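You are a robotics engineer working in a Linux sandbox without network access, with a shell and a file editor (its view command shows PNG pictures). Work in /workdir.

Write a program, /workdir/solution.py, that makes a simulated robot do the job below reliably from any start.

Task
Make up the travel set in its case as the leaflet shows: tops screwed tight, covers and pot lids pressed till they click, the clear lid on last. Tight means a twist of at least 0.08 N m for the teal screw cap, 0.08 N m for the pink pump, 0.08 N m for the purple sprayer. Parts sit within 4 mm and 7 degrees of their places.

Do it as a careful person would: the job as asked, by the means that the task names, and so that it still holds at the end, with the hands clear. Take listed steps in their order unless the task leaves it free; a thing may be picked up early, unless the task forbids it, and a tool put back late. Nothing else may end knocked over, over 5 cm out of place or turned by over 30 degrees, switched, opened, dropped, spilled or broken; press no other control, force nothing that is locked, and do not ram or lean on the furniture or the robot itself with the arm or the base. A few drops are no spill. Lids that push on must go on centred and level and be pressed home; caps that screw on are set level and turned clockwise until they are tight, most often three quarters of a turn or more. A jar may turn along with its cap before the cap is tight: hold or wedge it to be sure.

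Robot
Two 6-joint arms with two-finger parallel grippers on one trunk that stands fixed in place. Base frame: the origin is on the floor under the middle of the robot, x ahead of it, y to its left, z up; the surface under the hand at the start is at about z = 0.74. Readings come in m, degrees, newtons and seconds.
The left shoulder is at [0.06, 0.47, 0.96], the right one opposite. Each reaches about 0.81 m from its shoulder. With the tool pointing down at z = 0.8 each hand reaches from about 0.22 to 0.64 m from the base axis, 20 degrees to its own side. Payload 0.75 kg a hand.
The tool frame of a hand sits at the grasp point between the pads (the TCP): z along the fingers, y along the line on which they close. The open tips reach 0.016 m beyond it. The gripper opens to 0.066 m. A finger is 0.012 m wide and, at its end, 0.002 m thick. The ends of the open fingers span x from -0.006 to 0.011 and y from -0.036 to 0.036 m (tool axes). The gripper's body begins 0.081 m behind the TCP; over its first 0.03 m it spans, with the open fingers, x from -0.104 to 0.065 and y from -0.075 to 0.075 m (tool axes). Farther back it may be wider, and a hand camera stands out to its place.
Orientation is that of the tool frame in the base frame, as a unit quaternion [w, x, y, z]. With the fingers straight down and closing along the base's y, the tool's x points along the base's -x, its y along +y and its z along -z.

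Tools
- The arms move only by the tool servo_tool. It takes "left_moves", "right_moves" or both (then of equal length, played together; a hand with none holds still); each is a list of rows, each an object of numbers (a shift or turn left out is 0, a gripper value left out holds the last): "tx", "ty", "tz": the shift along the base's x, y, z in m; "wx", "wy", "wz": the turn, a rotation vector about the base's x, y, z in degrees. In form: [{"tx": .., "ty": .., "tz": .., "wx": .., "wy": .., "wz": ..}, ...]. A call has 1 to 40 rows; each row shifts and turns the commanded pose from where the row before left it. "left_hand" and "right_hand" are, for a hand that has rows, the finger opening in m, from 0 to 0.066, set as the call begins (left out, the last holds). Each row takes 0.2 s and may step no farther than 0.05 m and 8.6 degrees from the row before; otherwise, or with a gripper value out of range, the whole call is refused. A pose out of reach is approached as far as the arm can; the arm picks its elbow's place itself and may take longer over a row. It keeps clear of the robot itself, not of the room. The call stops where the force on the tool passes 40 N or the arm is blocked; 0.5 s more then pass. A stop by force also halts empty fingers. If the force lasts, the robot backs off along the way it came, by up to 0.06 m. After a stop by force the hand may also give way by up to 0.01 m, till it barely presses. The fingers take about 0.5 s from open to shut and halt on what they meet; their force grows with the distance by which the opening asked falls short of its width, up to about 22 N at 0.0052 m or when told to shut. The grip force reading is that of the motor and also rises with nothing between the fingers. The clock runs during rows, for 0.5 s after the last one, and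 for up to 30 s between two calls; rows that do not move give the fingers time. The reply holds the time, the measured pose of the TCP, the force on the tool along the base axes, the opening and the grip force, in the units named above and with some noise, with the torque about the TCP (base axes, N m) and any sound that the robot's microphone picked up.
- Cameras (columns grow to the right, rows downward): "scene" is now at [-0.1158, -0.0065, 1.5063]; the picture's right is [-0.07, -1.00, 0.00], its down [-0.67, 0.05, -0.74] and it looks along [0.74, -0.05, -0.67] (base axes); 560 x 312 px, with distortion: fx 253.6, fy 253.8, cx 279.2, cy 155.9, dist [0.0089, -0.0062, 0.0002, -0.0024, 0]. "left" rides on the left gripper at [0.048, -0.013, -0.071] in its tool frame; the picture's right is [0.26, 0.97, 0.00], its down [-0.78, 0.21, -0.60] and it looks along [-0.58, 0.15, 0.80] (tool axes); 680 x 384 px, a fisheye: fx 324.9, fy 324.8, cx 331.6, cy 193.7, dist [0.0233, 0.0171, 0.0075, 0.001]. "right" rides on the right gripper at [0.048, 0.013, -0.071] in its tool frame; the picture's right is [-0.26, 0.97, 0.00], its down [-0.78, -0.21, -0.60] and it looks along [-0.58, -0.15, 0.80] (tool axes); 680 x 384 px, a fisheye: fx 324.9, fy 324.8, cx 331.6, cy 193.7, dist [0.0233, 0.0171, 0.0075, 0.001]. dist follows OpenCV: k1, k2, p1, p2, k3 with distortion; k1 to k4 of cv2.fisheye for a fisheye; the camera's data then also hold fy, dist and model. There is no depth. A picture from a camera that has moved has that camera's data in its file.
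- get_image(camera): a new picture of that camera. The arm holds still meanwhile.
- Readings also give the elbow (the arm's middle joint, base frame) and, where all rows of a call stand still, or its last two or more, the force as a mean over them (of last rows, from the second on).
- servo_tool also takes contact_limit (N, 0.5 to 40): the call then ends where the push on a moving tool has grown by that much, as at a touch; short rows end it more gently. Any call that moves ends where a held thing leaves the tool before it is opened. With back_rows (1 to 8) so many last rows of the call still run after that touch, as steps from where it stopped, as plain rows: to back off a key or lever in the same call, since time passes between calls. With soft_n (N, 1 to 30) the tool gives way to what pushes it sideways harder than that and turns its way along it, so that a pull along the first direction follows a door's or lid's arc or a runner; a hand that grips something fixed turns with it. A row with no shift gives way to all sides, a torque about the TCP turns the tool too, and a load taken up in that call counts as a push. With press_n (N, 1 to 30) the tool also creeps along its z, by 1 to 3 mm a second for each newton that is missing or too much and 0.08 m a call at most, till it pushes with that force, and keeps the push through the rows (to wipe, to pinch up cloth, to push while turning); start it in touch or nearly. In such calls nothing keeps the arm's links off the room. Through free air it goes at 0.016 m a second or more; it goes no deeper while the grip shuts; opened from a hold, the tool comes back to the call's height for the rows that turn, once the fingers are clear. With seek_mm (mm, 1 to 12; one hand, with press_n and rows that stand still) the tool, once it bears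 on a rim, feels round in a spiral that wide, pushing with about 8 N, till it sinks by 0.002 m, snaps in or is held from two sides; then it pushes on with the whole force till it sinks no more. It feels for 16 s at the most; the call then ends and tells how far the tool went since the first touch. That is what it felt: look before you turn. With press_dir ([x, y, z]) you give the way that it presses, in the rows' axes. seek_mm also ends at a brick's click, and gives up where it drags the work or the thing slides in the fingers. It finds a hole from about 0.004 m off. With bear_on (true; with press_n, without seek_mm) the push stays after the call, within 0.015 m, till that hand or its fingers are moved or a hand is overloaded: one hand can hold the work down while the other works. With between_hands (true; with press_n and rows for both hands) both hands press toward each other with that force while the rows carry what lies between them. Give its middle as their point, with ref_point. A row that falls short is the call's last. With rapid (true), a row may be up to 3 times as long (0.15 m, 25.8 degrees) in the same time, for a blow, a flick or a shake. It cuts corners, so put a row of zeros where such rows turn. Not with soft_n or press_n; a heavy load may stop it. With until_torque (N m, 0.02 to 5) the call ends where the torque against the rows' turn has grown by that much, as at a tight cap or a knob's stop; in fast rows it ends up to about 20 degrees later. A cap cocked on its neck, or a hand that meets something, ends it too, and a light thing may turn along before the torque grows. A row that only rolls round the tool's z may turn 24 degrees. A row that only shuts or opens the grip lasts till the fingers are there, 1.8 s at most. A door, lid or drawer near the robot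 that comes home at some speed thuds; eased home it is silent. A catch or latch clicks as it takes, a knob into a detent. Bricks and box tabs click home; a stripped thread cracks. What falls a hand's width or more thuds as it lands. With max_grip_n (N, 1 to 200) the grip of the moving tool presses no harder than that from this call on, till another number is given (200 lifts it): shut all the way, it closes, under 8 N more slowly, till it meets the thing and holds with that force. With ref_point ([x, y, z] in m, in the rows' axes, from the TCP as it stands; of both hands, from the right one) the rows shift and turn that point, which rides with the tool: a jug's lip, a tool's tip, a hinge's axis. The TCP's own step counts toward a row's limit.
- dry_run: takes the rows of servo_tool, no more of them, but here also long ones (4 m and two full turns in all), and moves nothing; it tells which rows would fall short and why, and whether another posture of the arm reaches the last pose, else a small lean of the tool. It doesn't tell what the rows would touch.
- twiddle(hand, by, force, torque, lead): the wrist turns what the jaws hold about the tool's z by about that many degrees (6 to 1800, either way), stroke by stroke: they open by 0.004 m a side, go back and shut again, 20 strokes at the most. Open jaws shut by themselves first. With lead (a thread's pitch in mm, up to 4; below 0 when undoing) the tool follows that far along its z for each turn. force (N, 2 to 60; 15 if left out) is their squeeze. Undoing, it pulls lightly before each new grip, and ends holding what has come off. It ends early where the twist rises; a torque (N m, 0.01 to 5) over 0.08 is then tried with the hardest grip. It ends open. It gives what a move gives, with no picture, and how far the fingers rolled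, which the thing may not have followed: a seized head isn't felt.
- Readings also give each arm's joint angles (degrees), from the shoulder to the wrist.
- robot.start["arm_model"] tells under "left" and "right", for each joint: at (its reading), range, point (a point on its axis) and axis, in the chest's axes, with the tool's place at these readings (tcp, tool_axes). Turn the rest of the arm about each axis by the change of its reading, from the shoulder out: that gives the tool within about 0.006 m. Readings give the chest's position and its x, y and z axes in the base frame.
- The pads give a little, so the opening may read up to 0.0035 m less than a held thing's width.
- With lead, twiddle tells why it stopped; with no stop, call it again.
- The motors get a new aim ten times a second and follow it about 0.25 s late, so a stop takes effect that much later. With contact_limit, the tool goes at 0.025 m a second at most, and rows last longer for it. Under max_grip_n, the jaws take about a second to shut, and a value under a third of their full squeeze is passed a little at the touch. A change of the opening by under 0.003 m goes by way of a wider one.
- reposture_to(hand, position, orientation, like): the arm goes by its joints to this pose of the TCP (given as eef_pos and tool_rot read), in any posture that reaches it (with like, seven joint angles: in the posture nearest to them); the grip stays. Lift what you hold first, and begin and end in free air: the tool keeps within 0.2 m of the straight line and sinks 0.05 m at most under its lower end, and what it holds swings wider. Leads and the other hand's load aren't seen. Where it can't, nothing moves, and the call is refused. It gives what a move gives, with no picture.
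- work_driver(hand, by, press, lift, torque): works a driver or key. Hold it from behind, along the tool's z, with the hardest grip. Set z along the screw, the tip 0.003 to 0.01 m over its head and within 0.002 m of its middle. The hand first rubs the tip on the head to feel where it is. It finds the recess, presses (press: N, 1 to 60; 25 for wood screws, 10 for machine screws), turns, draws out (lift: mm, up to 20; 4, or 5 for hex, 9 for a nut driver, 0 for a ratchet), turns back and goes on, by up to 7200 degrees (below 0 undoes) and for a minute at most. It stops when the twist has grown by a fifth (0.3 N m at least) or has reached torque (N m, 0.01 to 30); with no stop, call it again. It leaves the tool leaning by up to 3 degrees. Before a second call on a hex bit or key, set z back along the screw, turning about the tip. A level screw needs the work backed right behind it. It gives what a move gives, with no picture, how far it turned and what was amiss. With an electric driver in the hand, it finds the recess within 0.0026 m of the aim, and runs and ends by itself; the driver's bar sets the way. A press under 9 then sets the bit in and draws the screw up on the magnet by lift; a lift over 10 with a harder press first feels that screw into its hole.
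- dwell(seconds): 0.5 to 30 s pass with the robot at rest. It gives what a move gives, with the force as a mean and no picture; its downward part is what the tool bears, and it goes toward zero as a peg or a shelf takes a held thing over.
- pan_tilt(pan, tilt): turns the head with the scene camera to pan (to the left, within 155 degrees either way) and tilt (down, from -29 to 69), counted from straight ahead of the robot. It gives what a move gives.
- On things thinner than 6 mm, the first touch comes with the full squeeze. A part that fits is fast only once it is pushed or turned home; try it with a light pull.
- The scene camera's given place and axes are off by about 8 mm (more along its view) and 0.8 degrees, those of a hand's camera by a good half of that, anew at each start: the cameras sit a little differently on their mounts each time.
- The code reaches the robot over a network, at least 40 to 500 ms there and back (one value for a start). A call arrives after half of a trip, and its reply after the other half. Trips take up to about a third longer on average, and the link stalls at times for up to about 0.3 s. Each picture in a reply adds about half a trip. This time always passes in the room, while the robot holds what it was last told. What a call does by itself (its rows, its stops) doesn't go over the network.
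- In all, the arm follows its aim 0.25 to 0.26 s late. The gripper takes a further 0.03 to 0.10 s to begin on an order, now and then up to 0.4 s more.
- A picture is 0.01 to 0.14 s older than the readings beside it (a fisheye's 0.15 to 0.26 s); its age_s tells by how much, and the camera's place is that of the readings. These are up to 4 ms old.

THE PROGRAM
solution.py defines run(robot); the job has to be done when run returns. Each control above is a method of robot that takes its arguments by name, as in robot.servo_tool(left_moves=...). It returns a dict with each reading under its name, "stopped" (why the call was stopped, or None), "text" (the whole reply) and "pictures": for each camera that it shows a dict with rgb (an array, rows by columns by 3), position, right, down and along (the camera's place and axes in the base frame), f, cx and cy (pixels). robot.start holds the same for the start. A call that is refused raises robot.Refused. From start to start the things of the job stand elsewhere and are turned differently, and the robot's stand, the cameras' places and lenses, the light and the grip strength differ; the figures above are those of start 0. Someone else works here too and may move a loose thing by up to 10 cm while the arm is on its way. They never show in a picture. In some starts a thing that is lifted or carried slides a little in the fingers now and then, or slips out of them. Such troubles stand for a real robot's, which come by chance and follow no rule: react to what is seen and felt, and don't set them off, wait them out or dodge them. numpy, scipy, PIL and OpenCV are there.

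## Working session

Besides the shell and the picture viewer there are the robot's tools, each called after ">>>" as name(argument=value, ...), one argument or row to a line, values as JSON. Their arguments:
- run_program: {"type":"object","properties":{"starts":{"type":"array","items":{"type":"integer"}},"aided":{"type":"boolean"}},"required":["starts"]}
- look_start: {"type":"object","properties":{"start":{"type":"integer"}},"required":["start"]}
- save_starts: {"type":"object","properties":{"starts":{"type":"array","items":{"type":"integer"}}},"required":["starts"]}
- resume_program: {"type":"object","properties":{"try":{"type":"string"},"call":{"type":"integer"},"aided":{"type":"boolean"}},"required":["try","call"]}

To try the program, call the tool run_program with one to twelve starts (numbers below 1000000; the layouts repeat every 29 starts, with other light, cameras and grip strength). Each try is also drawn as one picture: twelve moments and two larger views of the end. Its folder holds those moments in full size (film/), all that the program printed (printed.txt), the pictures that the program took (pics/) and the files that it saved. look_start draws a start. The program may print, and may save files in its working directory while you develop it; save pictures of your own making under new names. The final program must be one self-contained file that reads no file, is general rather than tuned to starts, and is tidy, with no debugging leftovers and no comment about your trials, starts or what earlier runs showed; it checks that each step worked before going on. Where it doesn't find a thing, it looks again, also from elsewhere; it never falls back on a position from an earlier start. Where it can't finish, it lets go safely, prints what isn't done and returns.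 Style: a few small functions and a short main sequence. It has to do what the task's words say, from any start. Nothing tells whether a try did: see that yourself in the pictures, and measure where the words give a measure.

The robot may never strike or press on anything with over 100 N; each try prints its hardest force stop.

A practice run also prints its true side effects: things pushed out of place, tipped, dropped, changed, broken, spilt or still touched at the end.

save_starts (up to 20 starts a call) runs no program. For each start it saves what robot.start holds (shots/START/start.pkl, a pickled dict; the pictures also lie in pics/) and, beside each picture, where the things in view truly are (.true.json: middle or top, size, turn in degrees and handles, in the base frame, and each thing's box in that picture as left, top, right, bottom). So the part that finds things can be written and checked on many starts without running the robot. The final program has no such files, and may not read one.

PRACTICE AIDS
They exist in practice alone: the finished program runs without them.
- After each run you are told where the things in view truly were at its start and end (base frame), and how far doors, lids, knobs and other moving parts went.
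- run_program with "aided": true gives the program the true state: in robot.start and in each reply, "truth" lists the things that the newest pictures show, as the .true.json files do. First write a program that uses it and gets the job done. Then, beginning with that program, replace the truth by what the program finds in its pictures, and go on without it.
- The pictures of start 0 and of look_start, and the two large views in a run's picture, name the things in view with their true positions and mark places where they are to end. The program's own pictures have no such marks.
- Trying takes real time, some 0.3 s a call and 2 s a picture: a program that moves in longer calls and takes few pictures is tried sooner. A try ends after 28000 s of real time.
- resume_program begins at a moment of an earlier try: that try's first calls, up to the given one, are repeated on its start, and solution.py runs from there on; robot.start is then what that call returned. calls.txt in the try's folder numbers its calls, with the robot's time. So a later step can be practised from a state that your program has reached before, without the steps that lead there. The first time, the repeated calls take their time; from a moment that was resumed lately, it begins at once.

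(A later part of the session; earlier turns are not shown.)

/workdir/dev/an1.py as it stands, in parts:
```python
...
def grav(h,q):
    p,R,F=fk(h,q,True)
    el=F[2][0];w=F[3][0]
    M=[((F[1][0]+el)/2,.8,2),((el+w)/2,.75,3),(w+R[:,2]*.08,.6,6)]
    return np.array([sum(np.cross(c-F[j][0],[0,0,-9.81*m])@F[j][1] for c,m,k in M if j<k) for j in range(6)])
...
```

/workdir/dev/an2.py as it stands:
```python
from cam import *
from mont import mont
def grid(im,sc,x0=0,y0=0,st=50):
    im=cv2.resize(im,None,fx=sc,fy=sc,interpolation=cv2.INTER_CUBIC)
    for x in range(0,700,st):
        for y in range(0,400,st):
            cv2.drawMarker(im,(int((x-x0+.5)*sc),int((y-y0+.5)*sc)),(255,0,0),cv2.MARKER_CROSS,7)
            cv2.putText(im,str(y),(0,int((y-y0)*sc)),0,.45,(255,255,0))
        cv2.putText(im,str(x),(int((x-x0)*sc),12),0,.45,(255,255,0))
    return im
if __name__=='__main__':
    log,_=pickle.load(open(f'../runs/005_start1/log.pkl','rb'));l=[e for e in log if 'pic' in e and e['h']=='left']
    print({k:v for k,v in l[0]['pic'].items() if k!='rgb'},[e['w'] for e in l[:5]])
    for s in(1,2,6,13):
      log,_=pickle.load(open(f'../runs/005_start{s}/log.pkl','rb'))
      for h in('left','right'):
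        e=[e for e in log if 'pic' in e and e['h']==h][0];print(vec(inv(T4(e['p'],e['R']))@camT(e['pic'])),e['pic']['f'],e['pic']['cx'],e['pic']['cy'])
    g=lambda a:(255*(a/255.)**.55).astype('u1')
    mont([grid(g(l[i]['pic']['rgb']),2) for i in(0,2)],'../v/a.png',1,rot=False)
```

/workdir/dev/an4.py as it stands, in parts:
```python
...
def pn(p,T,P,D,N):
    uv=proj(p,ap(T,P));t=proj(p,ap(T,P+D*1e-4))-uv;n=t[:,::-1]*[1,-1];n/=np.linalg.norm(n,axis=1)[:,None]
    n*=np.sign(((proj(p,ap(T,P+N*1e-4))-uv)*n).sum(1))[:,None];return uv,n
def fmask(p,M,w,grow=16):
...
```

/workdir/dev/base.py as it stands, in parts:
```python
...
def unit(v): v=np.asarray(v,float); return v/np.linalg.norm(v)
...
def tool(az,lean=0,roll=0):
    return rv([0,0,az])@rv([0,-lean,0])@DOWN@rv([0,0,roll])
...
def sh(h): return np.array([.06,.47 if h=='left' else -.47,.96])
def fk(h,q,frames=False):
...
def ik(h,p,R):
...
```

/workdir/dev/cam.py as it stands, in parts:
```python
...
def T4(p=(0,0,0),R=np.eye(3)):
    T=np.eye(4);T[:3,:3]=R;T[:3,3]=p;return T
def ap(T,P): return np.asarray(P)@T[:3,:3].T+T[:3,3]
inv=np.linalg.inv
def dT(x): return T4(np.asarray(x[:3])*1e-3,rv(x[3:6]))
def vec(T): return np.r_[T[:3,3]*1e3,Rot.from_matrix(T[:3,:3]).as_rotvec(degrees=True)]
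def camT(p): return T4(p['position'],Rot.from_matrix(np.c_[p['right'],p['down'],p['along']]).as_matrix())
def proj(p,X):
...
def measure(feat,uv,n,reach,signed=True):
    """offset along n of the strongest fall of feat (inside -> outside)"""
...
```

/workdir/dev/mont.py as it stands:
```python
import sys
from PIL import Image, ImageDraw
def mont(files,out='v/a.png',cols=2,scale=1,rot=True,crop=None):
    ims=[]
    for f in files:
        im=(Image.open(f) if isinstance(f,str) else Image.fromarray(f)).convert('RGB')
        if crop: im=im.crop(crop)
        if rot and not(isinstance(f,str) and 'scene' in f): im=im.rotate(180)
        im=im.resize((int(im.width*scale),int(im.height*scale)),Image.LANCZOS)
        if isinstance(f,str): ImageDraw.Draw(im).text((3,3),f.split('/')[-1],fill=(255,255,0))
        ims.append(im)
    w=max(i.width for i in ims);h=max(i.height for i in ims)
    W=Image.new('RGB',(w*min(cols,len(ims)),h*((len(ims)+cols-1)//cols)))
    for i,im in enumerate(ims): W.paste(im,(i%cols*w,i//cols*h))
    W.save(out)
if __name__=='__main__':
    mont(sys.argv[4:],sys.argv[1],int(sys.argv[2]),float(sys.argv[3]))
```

```bash
cd /workdir/dev && cat > an7.py <<'E'
from an4 import *
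from an1 import grav
D=pickle.load(open('tr.pkl','rb'))
for key,l in D.items():
    l=[e for e in l if e['med']<.2 and len(e['O'][0][0])>200]
    for e in l:
        e['true']=e['C']@inv(e['T']);e['read']=T4(e['p'],e['R']);e['qm']=ik(key[1],e['p'],e['R']);e['g']=grav(key[1],e['qm'])
    r=least_squares(lambda x:np.ravel([vec(inv(dT(x[:6])@e['read']@dT(x[6:]))@camT(e['pic'])) for e in l]),np.r_[np.zeros(6),vec(l[0]['M'])]);M=dT(r.x[6:])
    print(key,'given',r.x,r.fun.reshape(-1,6).std(0))
    r=least_squares(lambda x:np.ravel([vec(inv(dT(x[:6])@T4(*fk(key[1],np.delete(e['q'],2)))@dT(x[6:]))@e['read']) for e in l]),np.zeros(12))
    print('   fk->read',r.x,r.fun.reshape(-1,6).std(0))
    for name,use in(('off',np.r_[:11]),('off+baseT',np.r_[:14]),('off+base',np.r_[:16]),('all',np.r_[:20])):
      def f(y):
        r=[];x=np.zeros(20);x[use]=y
        for e in l:
            q=e['qm']+np.r_[x[:5],0]+np.r_[0,x[16:20],0]*e['g']
            t=T4(sh(key[1]))@dT(np.r_[x[11:16],0])@T4(-sh(key[1]))@T4(*fk(key[1],q))@dT(x[5:11]);t2=e['true']@inv(M)
            r.append(np.r_[(t2[:3,3]-t[:3,3])*1e3,vec(t2@inv(t))[3:]*4])
        return np.ravel(r)
      r=least_squares(f,np.zeros(len(use)),loss='soft_l1');print('  ',name,r.fun.reshape(-1,6).std(0)/[1,1,1,4,4,4],r.x[11:] if name=='all' else '')
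E
python3 an7.py
```

```text
(1, 'left') given [ -0.67  -0.28  -0.4   -0.03  -0.01   0.    48.05 -12.66 -70.8  -31.21 -23.97  72.4 ] [0.11 0.17 0.13 0.07 0.05 0.06]
   fk->read [ 1.55  0.2  -0.44 -0.03 -0.11 -0.05 -0.13 -0.15  0.31  0.07 -0.04 -0.09] [0.31 0.29 0.25 0.1  0.09 0.06]
   off [0.38 0.53 0.58 0.17 0.2  0.08] 
   off+baseT [0.23 0.2  0.36 0.09 0.07 0.05] 
   off+base [0.21 0.21 0.35 0.08 0.07 0.05] 
   all [0.2  0.2  0.34 0.08 0.07 0.05] [ 5.15  3.12  0.31 -0.34 -0.25  0.01  0.05  0.23  0.02]
(1, 'right') given [  0.11  -0.59  -1.07  -0.04  -0.     0.    48.06  12.78 -71.06 -25.67 -33.33 100.75] [0.18 0.15 0.16 0.07 0.06 0.04]
   fk->read [ 0.46  0.67 -0.13  0.04 -0.03 -0.03 -0.07 -0.   -0.13 -0.02 -0.05 -0.  ] [0.34 0.24 0.25 0.06 0.06 0.07]
   off [0.55 0.47 0.42 0.07 0.07 0.08] 
   off+baseT [0.26 0.23 0.34 0.06 0.06 0.06] 
   off+base [0.16 0.13 0.23 0.06 0.05 0.05] 
   all [0.16 0.14 0.23 0.06 0.05 0.05] [ 2.31  1.58 -0.61 -0.3  -0.04  0.   -0.04 -0.43 -0.31]
(2, 'left') given [ -0.66   0.82  -0.47   0.     0.01  -0.    48.06 -12.73 -70.98 -31.18 -24.01  72.53] [0.16 0.14 0.17 0.06 0.05 0.05]
   fk->read [ 0.47 -0.12  0.06 -0.01 -0.05  0.04 -0.19  0.07  0.35  0.01 -0.08 -0.01] [0.27 0.25 0.21 0.06 0.07 0.06]
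   off [0.16 0.22 0.3  0.07 0.06 0.06] 
   off+baseT [0.17 0.16 0.27 0.06 0.05 0.06] 
   off+base [0.17 0.17 0.23 0.06 0.05 0.06] 
   all [0.16 0.16 0.23 0.05 0.05 0.06] [ 0.72  0.36  0.81 -0.18 -0.06  0.01 -0.01  0.26  0.27]
(2, 'right') given [  0.1    0.19  -1.07  -0.01   0.    -0.04  48.11  12.6  -70.99 -25.67 -33.36 100.87] [0.15 0.18 0.2  0.07 0.05 0.05]
   fk->read [ 0.23  0.89  0.09  0.06 -0.02 -0.03 -0.08 -0.02 -0.02  0.   -0.05  0.02] [0.3  0.28 0.39 0.08 0.08 0.07]
   off [0.42 0.44 1.08 0.18 0.19 0.14] 
   off+baseT [0.38 0.36 0.64 0.09 0.08 0.07] 
   off+base [0.19 0.18 0.29 0.07 0.07 0.06] 
   all [0.19 0.18 0.28 0.07 0.07 0.05] [ 5.33 -1.17 -1.15  0.06  0.54  0.01  0.01 -0.05 -0.14]
(6, 'left') given [ -0.83   0.27  -0.29  -0.02  -0.    -0.04  48.01 -12.8  -70.81 -31.17 -23.97  72.43] [0.18 0.17 0.14 0.04 0.05 0.06]
   fk->read [-0.28  0.45  0.26 -0.01 -0.01 -0.04 -0.09 -0.03  0.18  0.01 -0.05 -0.06] [0.31 0.25 0.26 0.06 0.05 0.06]
   off [0.54 0.77 1.06 0.13 0.07 0.07] 
   off+baseT [0.33 0.36 0.6  0.12 0.06 0.05] 
   off+base [0.24 0.32 0.39 0.11 0.06 0.05] 
   all [0.24 0.31 0.38 0.11 0.06 0.05] [-4.    1.35  0.77 -0.25  0.13  0.01  0.03 -0.04  0.13]
(6, 'right') given [  0.52  -0.44  -1.09  -0.02  -0.02   0.03  48.09  12.74 -70.89 -25.71 -33.37 100.84] [0.21 0.13 0.11 0.06 0.06 0.06]
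   fk->read [ 0.45 -0.09  0.08  0.   -0.04 -0.03 -0.17  0.09  0.12  0.01 -0.06  0.04] [0.33 0.29 0.23 0.07 0.06 0.06]
   off [0.41 0.87 0.56 0.14 0.19 0.22] 
   off+baseT [0.28 0.36 0.61 0.06 0.09 0.08] 
   off+base [0.22 0.21 0.27 0.06 0.08 0.07] 
   all [0.22 0.21 0.26 0.06 0.08 0.07] [-9.92 -0.89 -0.5  -0.05  0.56 -0.02  0.05 -0.12 -0.11]
(13, 'left') given [  0.63   1.16  -0.5    0.02  -0.02  -0.01  48.06 -12.72 -70.83 -31.16 -23.97  72.35] [0.17 0.17 0.16 0.05 0.05 0.05]
   fk->read [ 1.31 -1.13 -0.05 -0.09 -0.11  0.   -0.15  0.02  0.49  0.06 -0.05 -0.02] [0.27 0.28 0.27 0.09 0.08 0.08]
   off [0.44 0.35 0.52 0.12 0.13 0.08] 
   off+baseT [0.25 0.24 0.35 0.08 0.07 0.06] 
   off+base [0.23 0.24 0.32 0.07 0.06 0.06] 
   all [0.23 0.23 0.32 0.07 0.06 0.06] [ 2.52  2.86 -0.48 -0.32 -0.14  0.01  0.07  0.14 -0.18]
(13, 'right') given [ -0.36  -0.34  -0.78  -0.01   0.03   0.03  48.38  12.86 -70.94 -25.67 -33.35 100.77] [0.17 0.16 0.15 0.04 0.04 0.05]
   fk->read [ 0.17  0.97  0.4   0.07 -0.02 -0.03 -0.29 -0.1   0.34 -0.01 -0.07 -0.  ] [0.32 0.23 0.26 0.06 0.05 0.07]
   off [0.26 0.24 0.45 0.07 0.05 0.07] 
   off+baseT [0.22 0.19 0.36 0.06 0.05 0.06] 
   off+base [0.18 0.17 0.22 0.06 0.04 0.05] 
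   all [0.18 0.16 0.21 0.06 0.04 0.05] [ 1.23  0.73 -1.26  0.06  0.21  0.01  0.07  0.01 -0.02]
```

```bash
cd /workdir/dev && cat > an8.py <<'E'
from an4 import *
from an2 import grid
from mont import mont
D=pickle.load(open('tr.pkl','rb'));S={};ims=[]
for key,l in D.items():
    l=[e for e in l if e['med']<.2 and len(e['O'][0][0])>200];M=dT([48.1,-12.75,-70.9,-31.18,-23.98,72.43] if key[1]=='left' else [48.1,12.75,-70.9,-25.68,-33.35,100.8])
    def f(x):
        r=[]
        for e in l:
            q=ik(key[1],e['p'],e['R'])+np.r_[x[:5],0]
            t=T4(sh(key[1]))@dT(np.r_[x[11:16],0])@T4(-sh(key[1]))@T4(*fk(key[1],q))@dT(x[5:11]);t2=e['C']@inv(e['T'])@inv(M)
            r.append(np.r_[(t2[:3,3]-t[:3,3])*1e3,vec(t2@inv(t))[3:]*4])
        return np.ravel(r)
    x=least_squares(f,np.zeros(16),loss='soft_l1').x;Mt=dT(x[5:11])@M;print(key,x)
    log,_=pickle.load(open(f'../runs/005_start{key[0]}/log.pkl','rb'));L=[e for e in log if 'pic' in e and e['h']==key[1]]
    mean=np.mean([e['pic']['rgb'] for e in L[:8]+L[20:] if e['w']>.065],0).astype('f4')
    S[key]=dict(M=Mt,x=x,p=l[0]['pic'],ims=[(.066,mean)]+[(e['w'],e['pic']['rgb'].astype('f4')) for e in L[1:4]])
    im=cv2.resize((255*(mean[80:260,170:520]/255)**.6).astype('u1'),None,fx=2,fy=2,interpolation=cv2.INTER_CUBIC)
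    for s in(-1,1):
        for v in[(7,0,16),(-1,0,16),(-9,0,-22)]:
            u=proj(l[0]['pic'],ap(inv(Mt),np.array([v[0],s*(33+v[1]),v[2]])*1e-3));cv2.circle(im,tuple(((u+.5-[170,80])*2).astype(int)),2,(255,0,0),-1)
    ims.append(im)
pickle.dump(S,open('fing.pkl','wb'));mont(ims,'../v/a.png',2,rot=False)
E
python3 an8.py
```

```text
(1, 'left') [-0.95  0.22  0.02  3.11  1.32  1.84 -1.95  1.01  0.35  0.18 -1.73  5.07  3.27  0.19 -0.24 -0.16]
(1, 'right') [ 0.64  0.24 -0.01 -1.99  0.64 -3.97  0.14 -1.44  0.7   0.11 -1.56  2.18  1.52  0.05 -0.11 -0.22]
(2, 'left') [ 0.03  0.03  0.05 -0.09  0.09 -1.    1.6  -2.61 -0.2  -0.01 -3.37  0.67  0.42  0.54 -0.06  0.05]
(2, 'right') [-0.25 -0.24 -0.53  0.9   2.21  6.22 -1.03 -6.65  0.06 -0.19  0.09  5.2  -1.24 -0.88  0.08  0.52]
(6, 'left') [ 0.    0.13 -0.06  0.28 -1.31 -1.19 -2.67 -0.24  0.07 -0.22 -1.7  -4.1   1.47  0.89 -0.26  0.12]
(6, 'right') [-0.04 -0.22 -0.53  0.19 -1.98  2.01 -0.08 -2.99 -0.11  0.21  1.49 -9.81 -0.71 -0.65  0.    0.52]
(13, 'left') [-0.71  0.48 -0.55  2.51  1.17  6.95 -3.63 -7.27  0.18 -0.06 -2.15  2.3   3.18 -0.22 -0.27 -0.11]
(13, 'right') [ 0.14  0.15 -0.65 -0.59  1.1  -8.05  0.61  1.   -0.    0.31  0.38  0.96  0.57 -0.88  0.05  0.23]
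```

View /workdir/v/a.png

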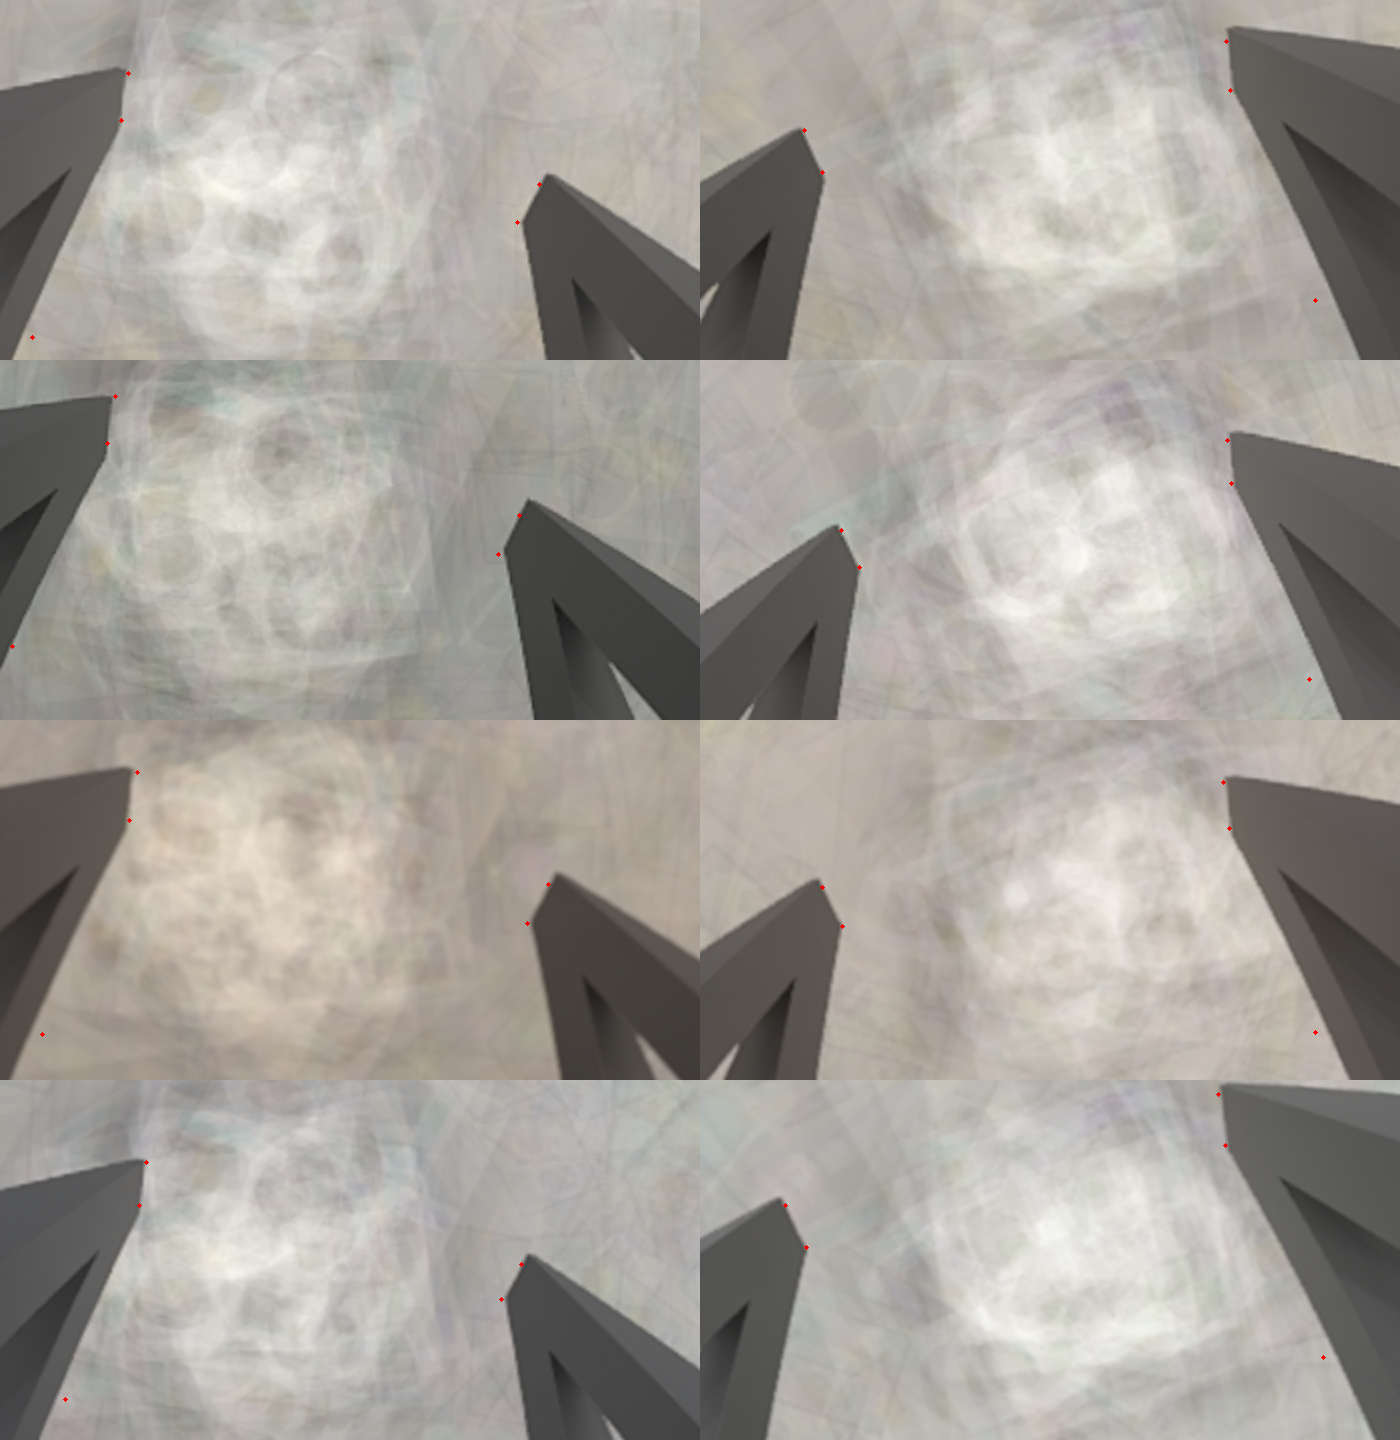

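```bash
cd /workdir/dev && cat > an9.py <<'E'
from an4 import *
from mont import mont
S=pickle.load(open('fing.pkl','rb'));keys=list(S)
# tip z, xb, xc(z=-25), yinner, xa', ya', xe(z=-25), ye, tipslope, ytip
g0=np.array([16,-1.5,-8,0,8.5,1.5,15,19,0,0.])
def fm(g,w):
    P=[];D=[];N=[]
    for s in(-1,1):
        for a,b,n,m in(((0,g[9],g[0]),(7,g[9],g[0]+g[8]),(0,0,1),6),((g[1],g[3],14),(g[2],g[3],-25),(-1,-1,0),20),((g[4],g[5],14),(g[6],g[7],-25),(1,1,0),20)):
            a,b,n=[np.array(v,float)*[1,s,1] for v in(a,b,n)];t=np.linspace(0,1,m)[:,None]
            P.append(a+(b-a)*t+[0,s*w*500,0]);D+=[unit(b-a)]*m;N+=[n]*m
    return np.concatenate(P)*1e-3,np.array(D),np.array(N)
x=np.r_[g0,np.zeros(48)]
for reach in(14,10,6,4,3,2):
    O=[]
    for k,key in enumerate(keys):
        s=S[key]
        for w,im in s['ims'][:2]:
            uv,n=pn(s['p'],inv(dT(x[10+6*k:])@s['M']),*fm(x,w));o,st=measure(-im.mean(2),uv,n,reach);O.append((k,s,w,uv+n*o[:,None],n,(st>4)*(1 if w>.06 else .5)))
    def f(x): return np.concatenate([((proj(s['p'],ap(inv(dT(x[10+6*k:])@s['M']),fm(x,w)[0]))-u)*n).sum(1)*ok for k,s,w,u,n,ok in O]+[(x[10:].reshape(-1,6)/[.4,.4,.4,.1,.1,.6]).ravel()*.4])
    r=least_squares(f,x,loss='soft_l1',f_scale=reach/6,max_nfev=15);x=r.x
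print(x[:10],np.median(abs(r.fun)));print(x[10:].reshape(-1,6))
ims=[]
for k in(0,1,6):
  s=S[keys[k]]
  for w,im in (s['ims'][0],s['ims'][2]):
    M=dT(x[10+6*k:])@s['M'];im=(255*(im/255)**.6).astype('u1');m=fmask(s['p'],M,w,1)
    cv2.drawContours(im,cv2.findContours(m,cv2.RETR_LIST,1)[0],-1,(0,255,0))
    for u in proj(s['p'],ap(inv(M),fm(x,w)[0])):cv2.circle(im,tuple(u.round().astype(int)),1,(255,0,0),-1)
    ims.append(im)
mont(ims,'../v/a.png',2,rot=False)
E
python3 an9.py
```

```text
[ 18.23  -5.94 -12.24   2.13   8.36   4.09  17.34  17.4   -0.09   0.83] 0.18692013708243183
[[-0.09  0.14  0.16  1.46  0.09  2.33]
 [ 0.06 -0.36  0.04 -1.35 -0.26  0.55]
 [-0.03  0.02 -0.28  1.09 -0.13  3.69]
 [ 0.05 -0.31  0.14 -0.97  0.32 -0.61]
 [-0.22  0.34  0.36  1.43 -0.05  2.43]
 [ 0.08 -0.3  -0.07 -1.19  0.05 -1.57]
 [ 0.19  0.02 -0.28  1.5   0.34  2.7 ]
 [-0.05 -0.26 -0.03 -1.26 -0.64 -0.7 ]]Traceback (most recent call last):
  File "/workdir/dev/an9.py", line 27, in <module>
    M=dT(x[10+6*k:])@s['M'];im=(255*(im/255)**.6).astype('u1');m=fmask(s['p'],M,w,1)
                                                                 ~~~~~^^^^^^^^^^^^^^
  File "/workdir/dev/an4.py", line 22, in fmask
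    m=np.zeros(p['rgb'].shape[:2],'u1')
               ~^^^^^^^
KeyError: 'rgb'
```

View /workdir/v/a.png

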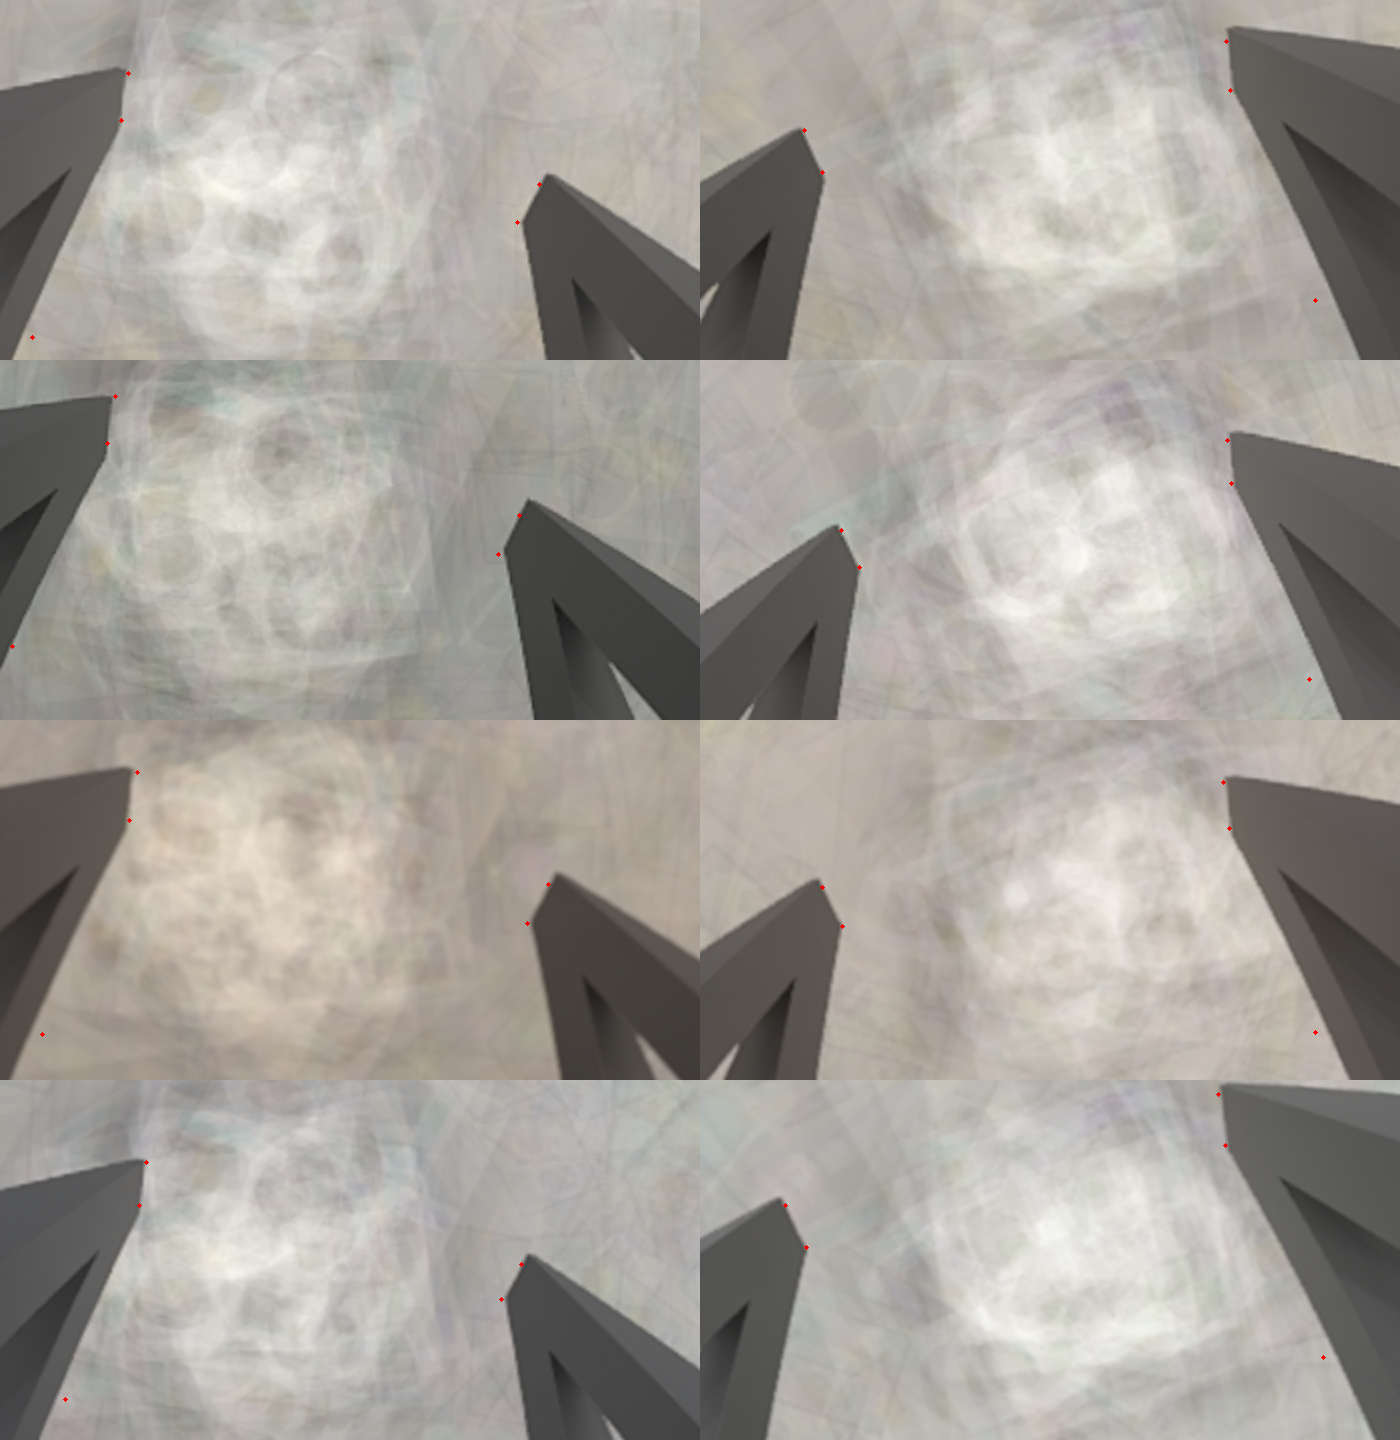

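```bash
cd /workdir/dev && sed -i "s/p\['rgb'\].shape\[:2\]/(384,680)/" an4.py && python3 - <<'E'
s=open('an9.py').read()
s=s.replace("np.concatenate([((proj(s['p'],ap(inv(dT(x[10+6*k:])@s['M']),fm(x,w)[0]))-u)*n).sum(1)*ok for","np.concatenate([rob(((proj(s['p'],ap(inv(dT(x[10+6*k:])@s['M']),fm(x,w)[0]))-u)*n).sum(1)*ok) for").replace("loss='soft_l1',f_scale=reach/6,","").replace("ravel()*.4","ravel()*1.")
s=s.replace("x=np.r_[g0","rob=lambda r:r/(1+(r/(reach/5))**2)**.25\nx=np.r_[g0")
s=s.replace("ims=[]","print(r.fun[:92].round(1));ims=[]")
open('an9.py','w').write(s)
E
python3 an9.py
```

```text
[ 15.96  -5.38 -12.92   2.27   8.91   2.4   16.8   19.33  -0.04   0.16] 0.11431806392461391
[[-0.11 -0.15  0.11  0.01  0.01  1.51]
 [ 0.11 -0.15  0.03 -0.05 -0.01  1.12]
 [-0.02 -0.18 -0.22 -0.02  0.    3.1 ]
 [ 0.06 -0.13  0.01 -0.    0.01 -0.09]
 [-0.18  0.05  0.21 -0.    0.    1.68]
 [ 0.08 -0.08 -0.09 -0.01  0.01 -0.95]
 [ 0.03 -0.23 -0.09 -0.01  0.01  1.81]
 [ 0.05 -0.1   0.03 -0.03 -0.03 -0.23]]
[-0.   0.   0.2  0.4 -0.   0.   0.   0.  -0.9 -0.8 -0.8 -0.8 -0.7 -0.6 -0.5 -0.3  0.1  0.3  0.4  0.5  0.7  0.8  0.9  1.  -0.   0.  -0.  -0.   0.1 -0.1  0.1 -0.1  0.2
 -0.  -0.1  0.2  0.2 -0.  -0.  -0.  -0.   0.1  0.2  0.2  0.1  0.2  0.3  0.1  0.1  0.2  0.1 -0.   0.4  0.5  0.5  0.4  0.3  0.3  0.4  0.2  0.2  0.  -0.  -0.  -0.1 -0.1
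 -0.2 -0.3 -0.3 -0.4 -0.4 -0.4  0.1  0.   0.1 -0.   0.1  0.2 -0.1 -0.1  0.1 -0.  -0.1 -0.2 -0.2 -0.1 -0.1 -0.2 -0.2 -0.2 -0.1 -0.1]
```

View /workdir/v/a.png

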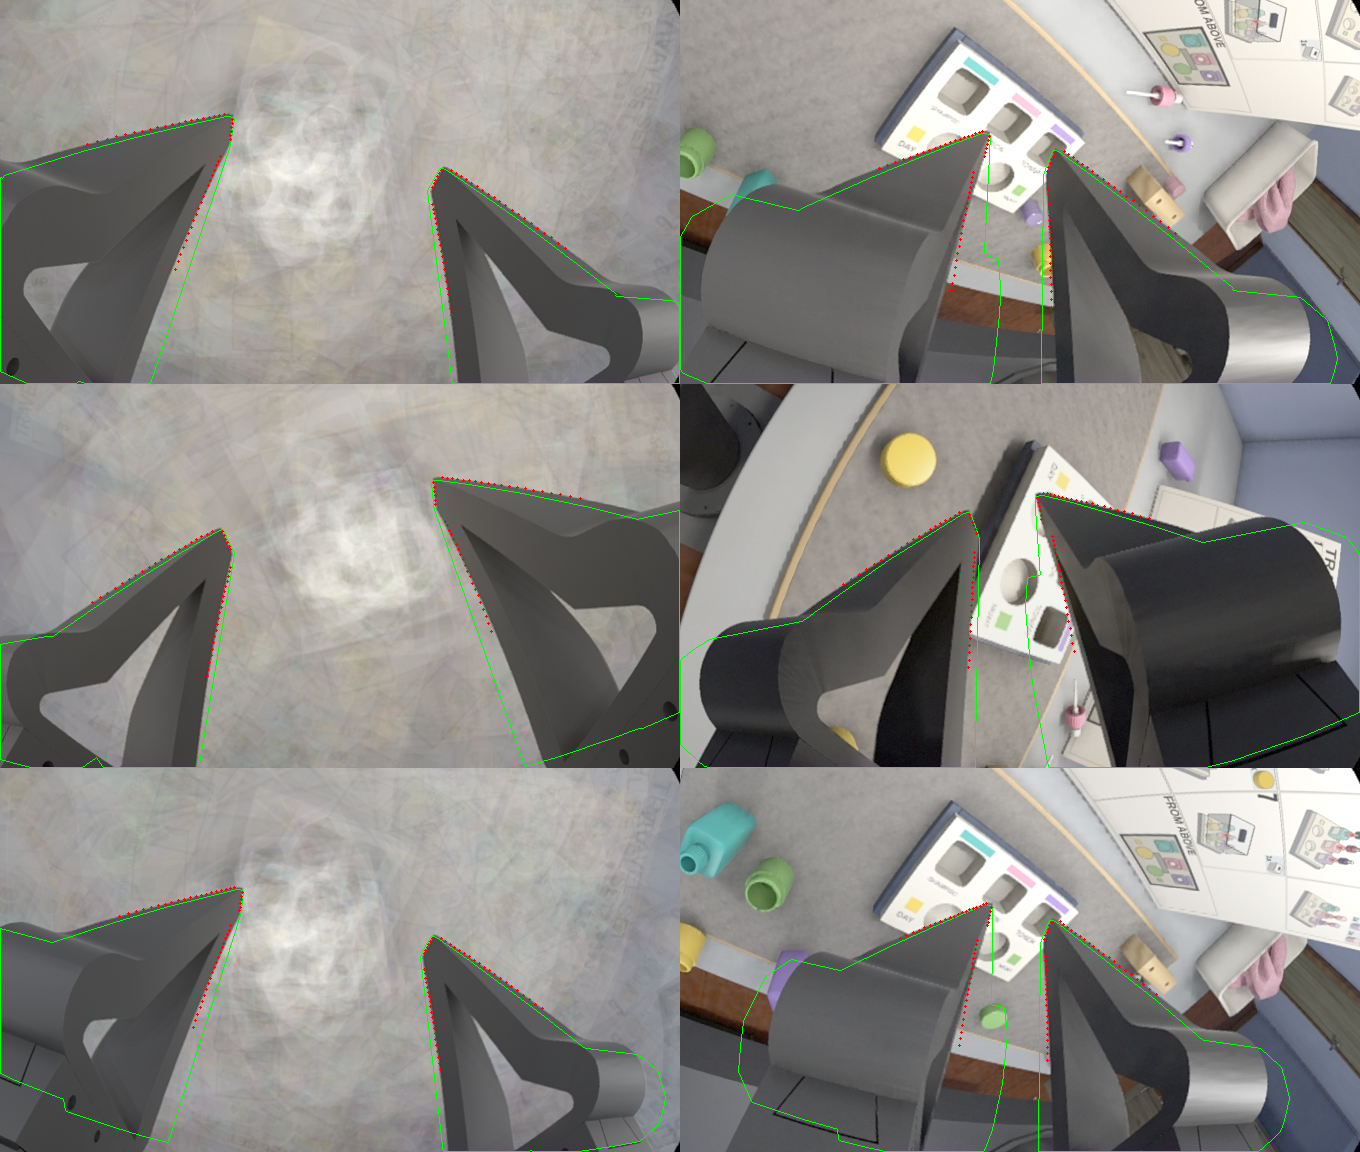

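```bash
cd /workdir/dev && sed -i "s/((g\[1\],g\[3\],14)/((g[1],g[9]+.05*g[3],14)/" an9.py && python3 an9.py | head -12
cat > an10.py <<'E'
from an4 import *
D=pickle.load(open('tr.pkl','rb'));S=pickle.load(open('fing.pkl','rb'));rng=np.random.default_rng(0)
for key,l in D.items():
    h=key[1];l=[e for e in l[:8]+l[20:] if e['med']<.2 and len(e['O'][0][0])>250];M=dT([48.1,-12.75,-70.9,-31.18,-23.98,72.43] if h=='left' else [48.1,12.75,-70.9,-25.68,-33.35,100.8])
    tcp=lambda x,q:T4(sh(h))@dT(np.r_[x[11:16],0])@T4(-sh(h))@T4(*fk(h,q+np.r_[x[:5],0]))@dT(x[5:11])
    dd=[]
    for e in l:
        _,P,u,n=e['O'][0];T=e['T'];e['qm']=ik(h,e['p'],e['R'])
        r=least_squares(lambda x:((proj(e['pic'],ap(T@dT(x),P))-u)*n).sum(1)+x[6],np.zeros(7),loss='cauchy',f_scale=.4);e['T2']=T@dT(r.x);dd.append(r.x)
    print(key,'case only - both',np.mean(dd,0),np.std(dd,0))
    sg=1 if h=='left' else -1
    Q=[ik(h,np.array(p),tool(a,15)) for p,a in(([.3,.55*sg,.77],0),([.65,.35*sg,.77],-20*sg),([.3,0,.77],0),([.52,.07*sg,.8],-40*sg))]
    for nm in('T','T2'):
      for N in(6,9):
        er=[]
        for t in range(4):
            sub=[l[i] for i in rng.choice(len(l),N,replace=False)]
            x=least_squares(lambda x:np.r_[np.ravel([vec(inv(e['C'])@tcp(x,e['qm'])@M@e[nm])/[.25,.25,.3,.1,.1,.07] for e in sub]),x/[1,.5,.6,2,2,4,4,4,.4,.4,2,15,15,1.5,.3,.3]],np.zeros(16)).x
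            er.append([(tcp(x,q)-tcp(S[key]['x'],q))[:3,3]*1e3 for q in Q])
        print('  ',nm,N,np.sqrt((np.array(er)**2).mean(0)).ravel())
E
python3 an10.py
```

```text
[ 15.77  -2.13 -15.75   3.98   8.88   2.52  16.74  19.52  -0.04   0.08] 0.08503064504741004
[[-0.11 -0.14  0.14 -0.02  0.01  1.53]
 [ 0.09 -0.14  0.06 -0.02 -0.02  1.12]
 [-0.   -0.19 -0.26 -0.05  0.    3.11]
 [ 0.06 -0.14  0.04  0.02  0.   -0.1 ]
 [-0.22  0.08  0.32 -0.02  0.    1.7 ]
 [ 0.08 -0.09 -0.08  0.01  0.01 -0.97]
 [ 0.06 -0.24 -0.11 -0.03  0.02  1.83]
 [ 0.05 -0.1  -0.03 -0.   -0.03 -0.23]]
[-0.1  0.   0.2  0.4  0.   0.1 -0.1 -0.3  0.1  0.   0.2  0.1  0.  -0.   0.   0.   0.2  0.  -0.  -0.2 -0.   0.2  0.1 -0.1 -0.   0.1 -0.  -0.1  0.1 -0.2  0.1 -0.2  0.1
  0.1 -0.2  0.1  0.1  0.   0.  -0.   0.   0.2  0.2  0.1  0.   0.3  0.3  0.1  0.   0.1  0.  -0.   0.   0.1  0.3  0.1  0.1 -0.  -0.1 -0.1 -0.  -0.  -0.  -0.  -0.1 -0.1
  0.2  0.3  0.1 -0.1 -0.1  0.3  0.1  0.   0.2 -0.   0.   0.2 -0.1 -0.1  0.1 -0.  -0.  -0.2 -0.2 -0.1 -0.1 -0.2 -0.2 -0.2 -0.1 -0. ]
(1, 'left') case only - both [ 0.01  0.01  0.02  0.01 -0.   -0.    0.17] [0.04 0.04 0.08 0.04 0.05 0.02 0.08]
   T 6 [0.51 0.58 0.42 0.37 0.55 0.75 0.38 0.38 0.25 0.34 0.37 0.26]
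   T 9 [0.5  0.58 0.62 0.21 0.34 0.4  0.17 0.22 0.22 0.09 0.18 0.15]
   T2 6 [1.04 0.54 0.16 0.6  0.78 0.32 0.34 0.3  0.18 0.31 0.34 0.23]
   T2 9 [0.87 0.62 0.53 0.43 0.33 0.49 0.08 0.2  0.15 0.11 0.16 0.21]
(1, 'right') case only - both [ 0.01 -0.    0.01 -0.02 -0.02  0.01  0.16] [0.04 0.02 0.06 0.04 0.04 0.02 0.05]
   T 6 [0.73 0.24 0.23 0.43 0.29 0.44 0.13 0.22 0.23 0.18 0.11 0.15]
   T 9 [0.43 0.17 0.12 0.23 0.14 0.13 0.12 0.18 0.19 0.07 0.08 0.11]
   T2 6 [1.47 0.37 0.19 0.97 0.64 0.42 0.26 0.43 0.25 0.27 0.26 0.27]
   T2 9 [0.63 0.38 0.33 0.36 0.23 0.36 0.08 0.25 0.18 0.07 0.2  0.06]
(2, 'left') case only - both [ 0.    0.02  0.04  0.01  0.   -0.01  0.06] [0.03 0.04 0.08 0.05 0.07 0.02 0.04]
   T 6 [0.67 0.49 0.37 0.43 0.34 0.34 0.4  0.15 0.28 0.27 0.21 0.15]
   T 9 [0.45 0.31 0.38 0.48 0.42 0.37 0.28 0.23 0.32 0.2  0.18 0.18]
   T2 6 [0.53 0.26 0.53 0.2  0.26 0.37 0.16 0.26 0.31 0.15 0.16 0.25]
   T2 9 [0.32 0.23 0.59 0.2  0.23 0.33 0.18 0.12 0.32 0.11 0.11 0.24]
(2, 'right') case only - both [ 0.   -0.01  0.02 -0.01 -0.03  0.    0.16] [0.02 0.03 0.05 0.03 0.05 0.02 0.06]
   T 6 [1.37 0.79 0.62 0.91 0.36 0.89 0.21 0.31 0.24 0.24 0.2  0.26]
   T 9 [0.98 0.62 0.93 0.71 0.17 1.11 0.09 0.24 0.08 0.2  0.12 0.28]
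   T2 6 [1.83 0.58 0.36 0.93 0.79 0.35 0.07 0.41 0.29 0.08 0.36 0.07]
   T2 9 [0.7  0.47 0.31 0.55 0.38 0.61 0.27 0.34 0.18 0.2  0.19 0.23]
(6, 'left') case only - both [ 0.02  0.01 -0.01  0.02 -0.01 -0.01  0.36] [0.06 0.04 0.12 0.04 0.09 0.03 0.05]
   T 6 [0.88 0.21 0.25 0.58 0.5  0.51 0.11 0.08 0.21 0.18 0.24 0.13]
   T 9 [1.2  0.24 0.81 0.84 0.62 0.85 0.18 0.37 0.22 0.17 0.25 0.29]
   T2 6 [0.92 0.46 0.28 0.34 0.27 0.46 0.21 0.36 0.29 0.26 0.13 0.28]
   T2 9 [1.63 0.59 0.98 0.89 0.54 0.82 0.3  0.74 0.34 0.16 0.17 0.19]
(6, 'right') case only - both [ 0.02  0.02 -0.03 -0.01 -0.03  0.    0.27] [0.05 0.03 0.07 0.02 0.04 0.01 0.07]
   T 6 [1.33 0.93 0.56 0.6  0.78 0.3  0.22 0.38 0.15 0.1  0.34 0.13]
   T 9 [1.27 0.44 0.35 0.62 0.62 0.38 0.04 0.3  0.09 0.09 0.27 0.14]
   T2 6 [1.26 0.47 0.26 0.66 1.07 0.31 0.11 0.29 0.18 0.22 0.39 0.04]
   T2 9 [2.26 1.12 0.47 1.01 0.64 0.3  0.13 0.12 0.16 0.21 0.16 0.2 ]
(13, 'left') case only - both [ 0.01  0.01  0.01  0.   -0.01 -0.01  0.14] [0.04 0.04 0.08 0.04 0.05 0.01 0.04]
   T 6 [0.97 0.68 0.73 0.48 0.7  0.73 0.38 0.65 0.2  0.27 0.63 0.39]
   T 9 [0.86 0.78 0.62 0.72 0.36 0.65 0.21 0.19 0.06 0.32 0.28 0.15]
   T2 6 [0.81 0.73 0.46 0.44 0.4  0.48 0.15 0.27 0.18 0.25 0.14 0.07]
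   T2 9 [0.72 0.25 0.32 0.56 0.59 0.26 0.21 0.26 0.33 0.23 0.38 0.13]
(13, 'right') case only - both [ 0.   -0.01  0.01 -0.02 -0.01  0.    0.23] [0.03 0.02 0.05 0.04 0.04 0.03 0.07]
   T 6 [0.4  0.62 0.33 0.36 0.59 0.51 0.08 0.26 0.07 0.05 0.16 0.23]
   T 9 [0.21 0.62 0.42 0.12 0.37 0.42 0.08 0.16 0.08 0.1  0.12 0.15]
   T2 6 [1.49 0.38 0.35 0.71 0.61 0.69 0.18 0.22 0.21 0.25 0.32 0.24]
   T2 9 [1.01 0.47 0.39 0.68 0.51 0.47 0.1  0.33 0.15 0.08 0.27 0.15]
```

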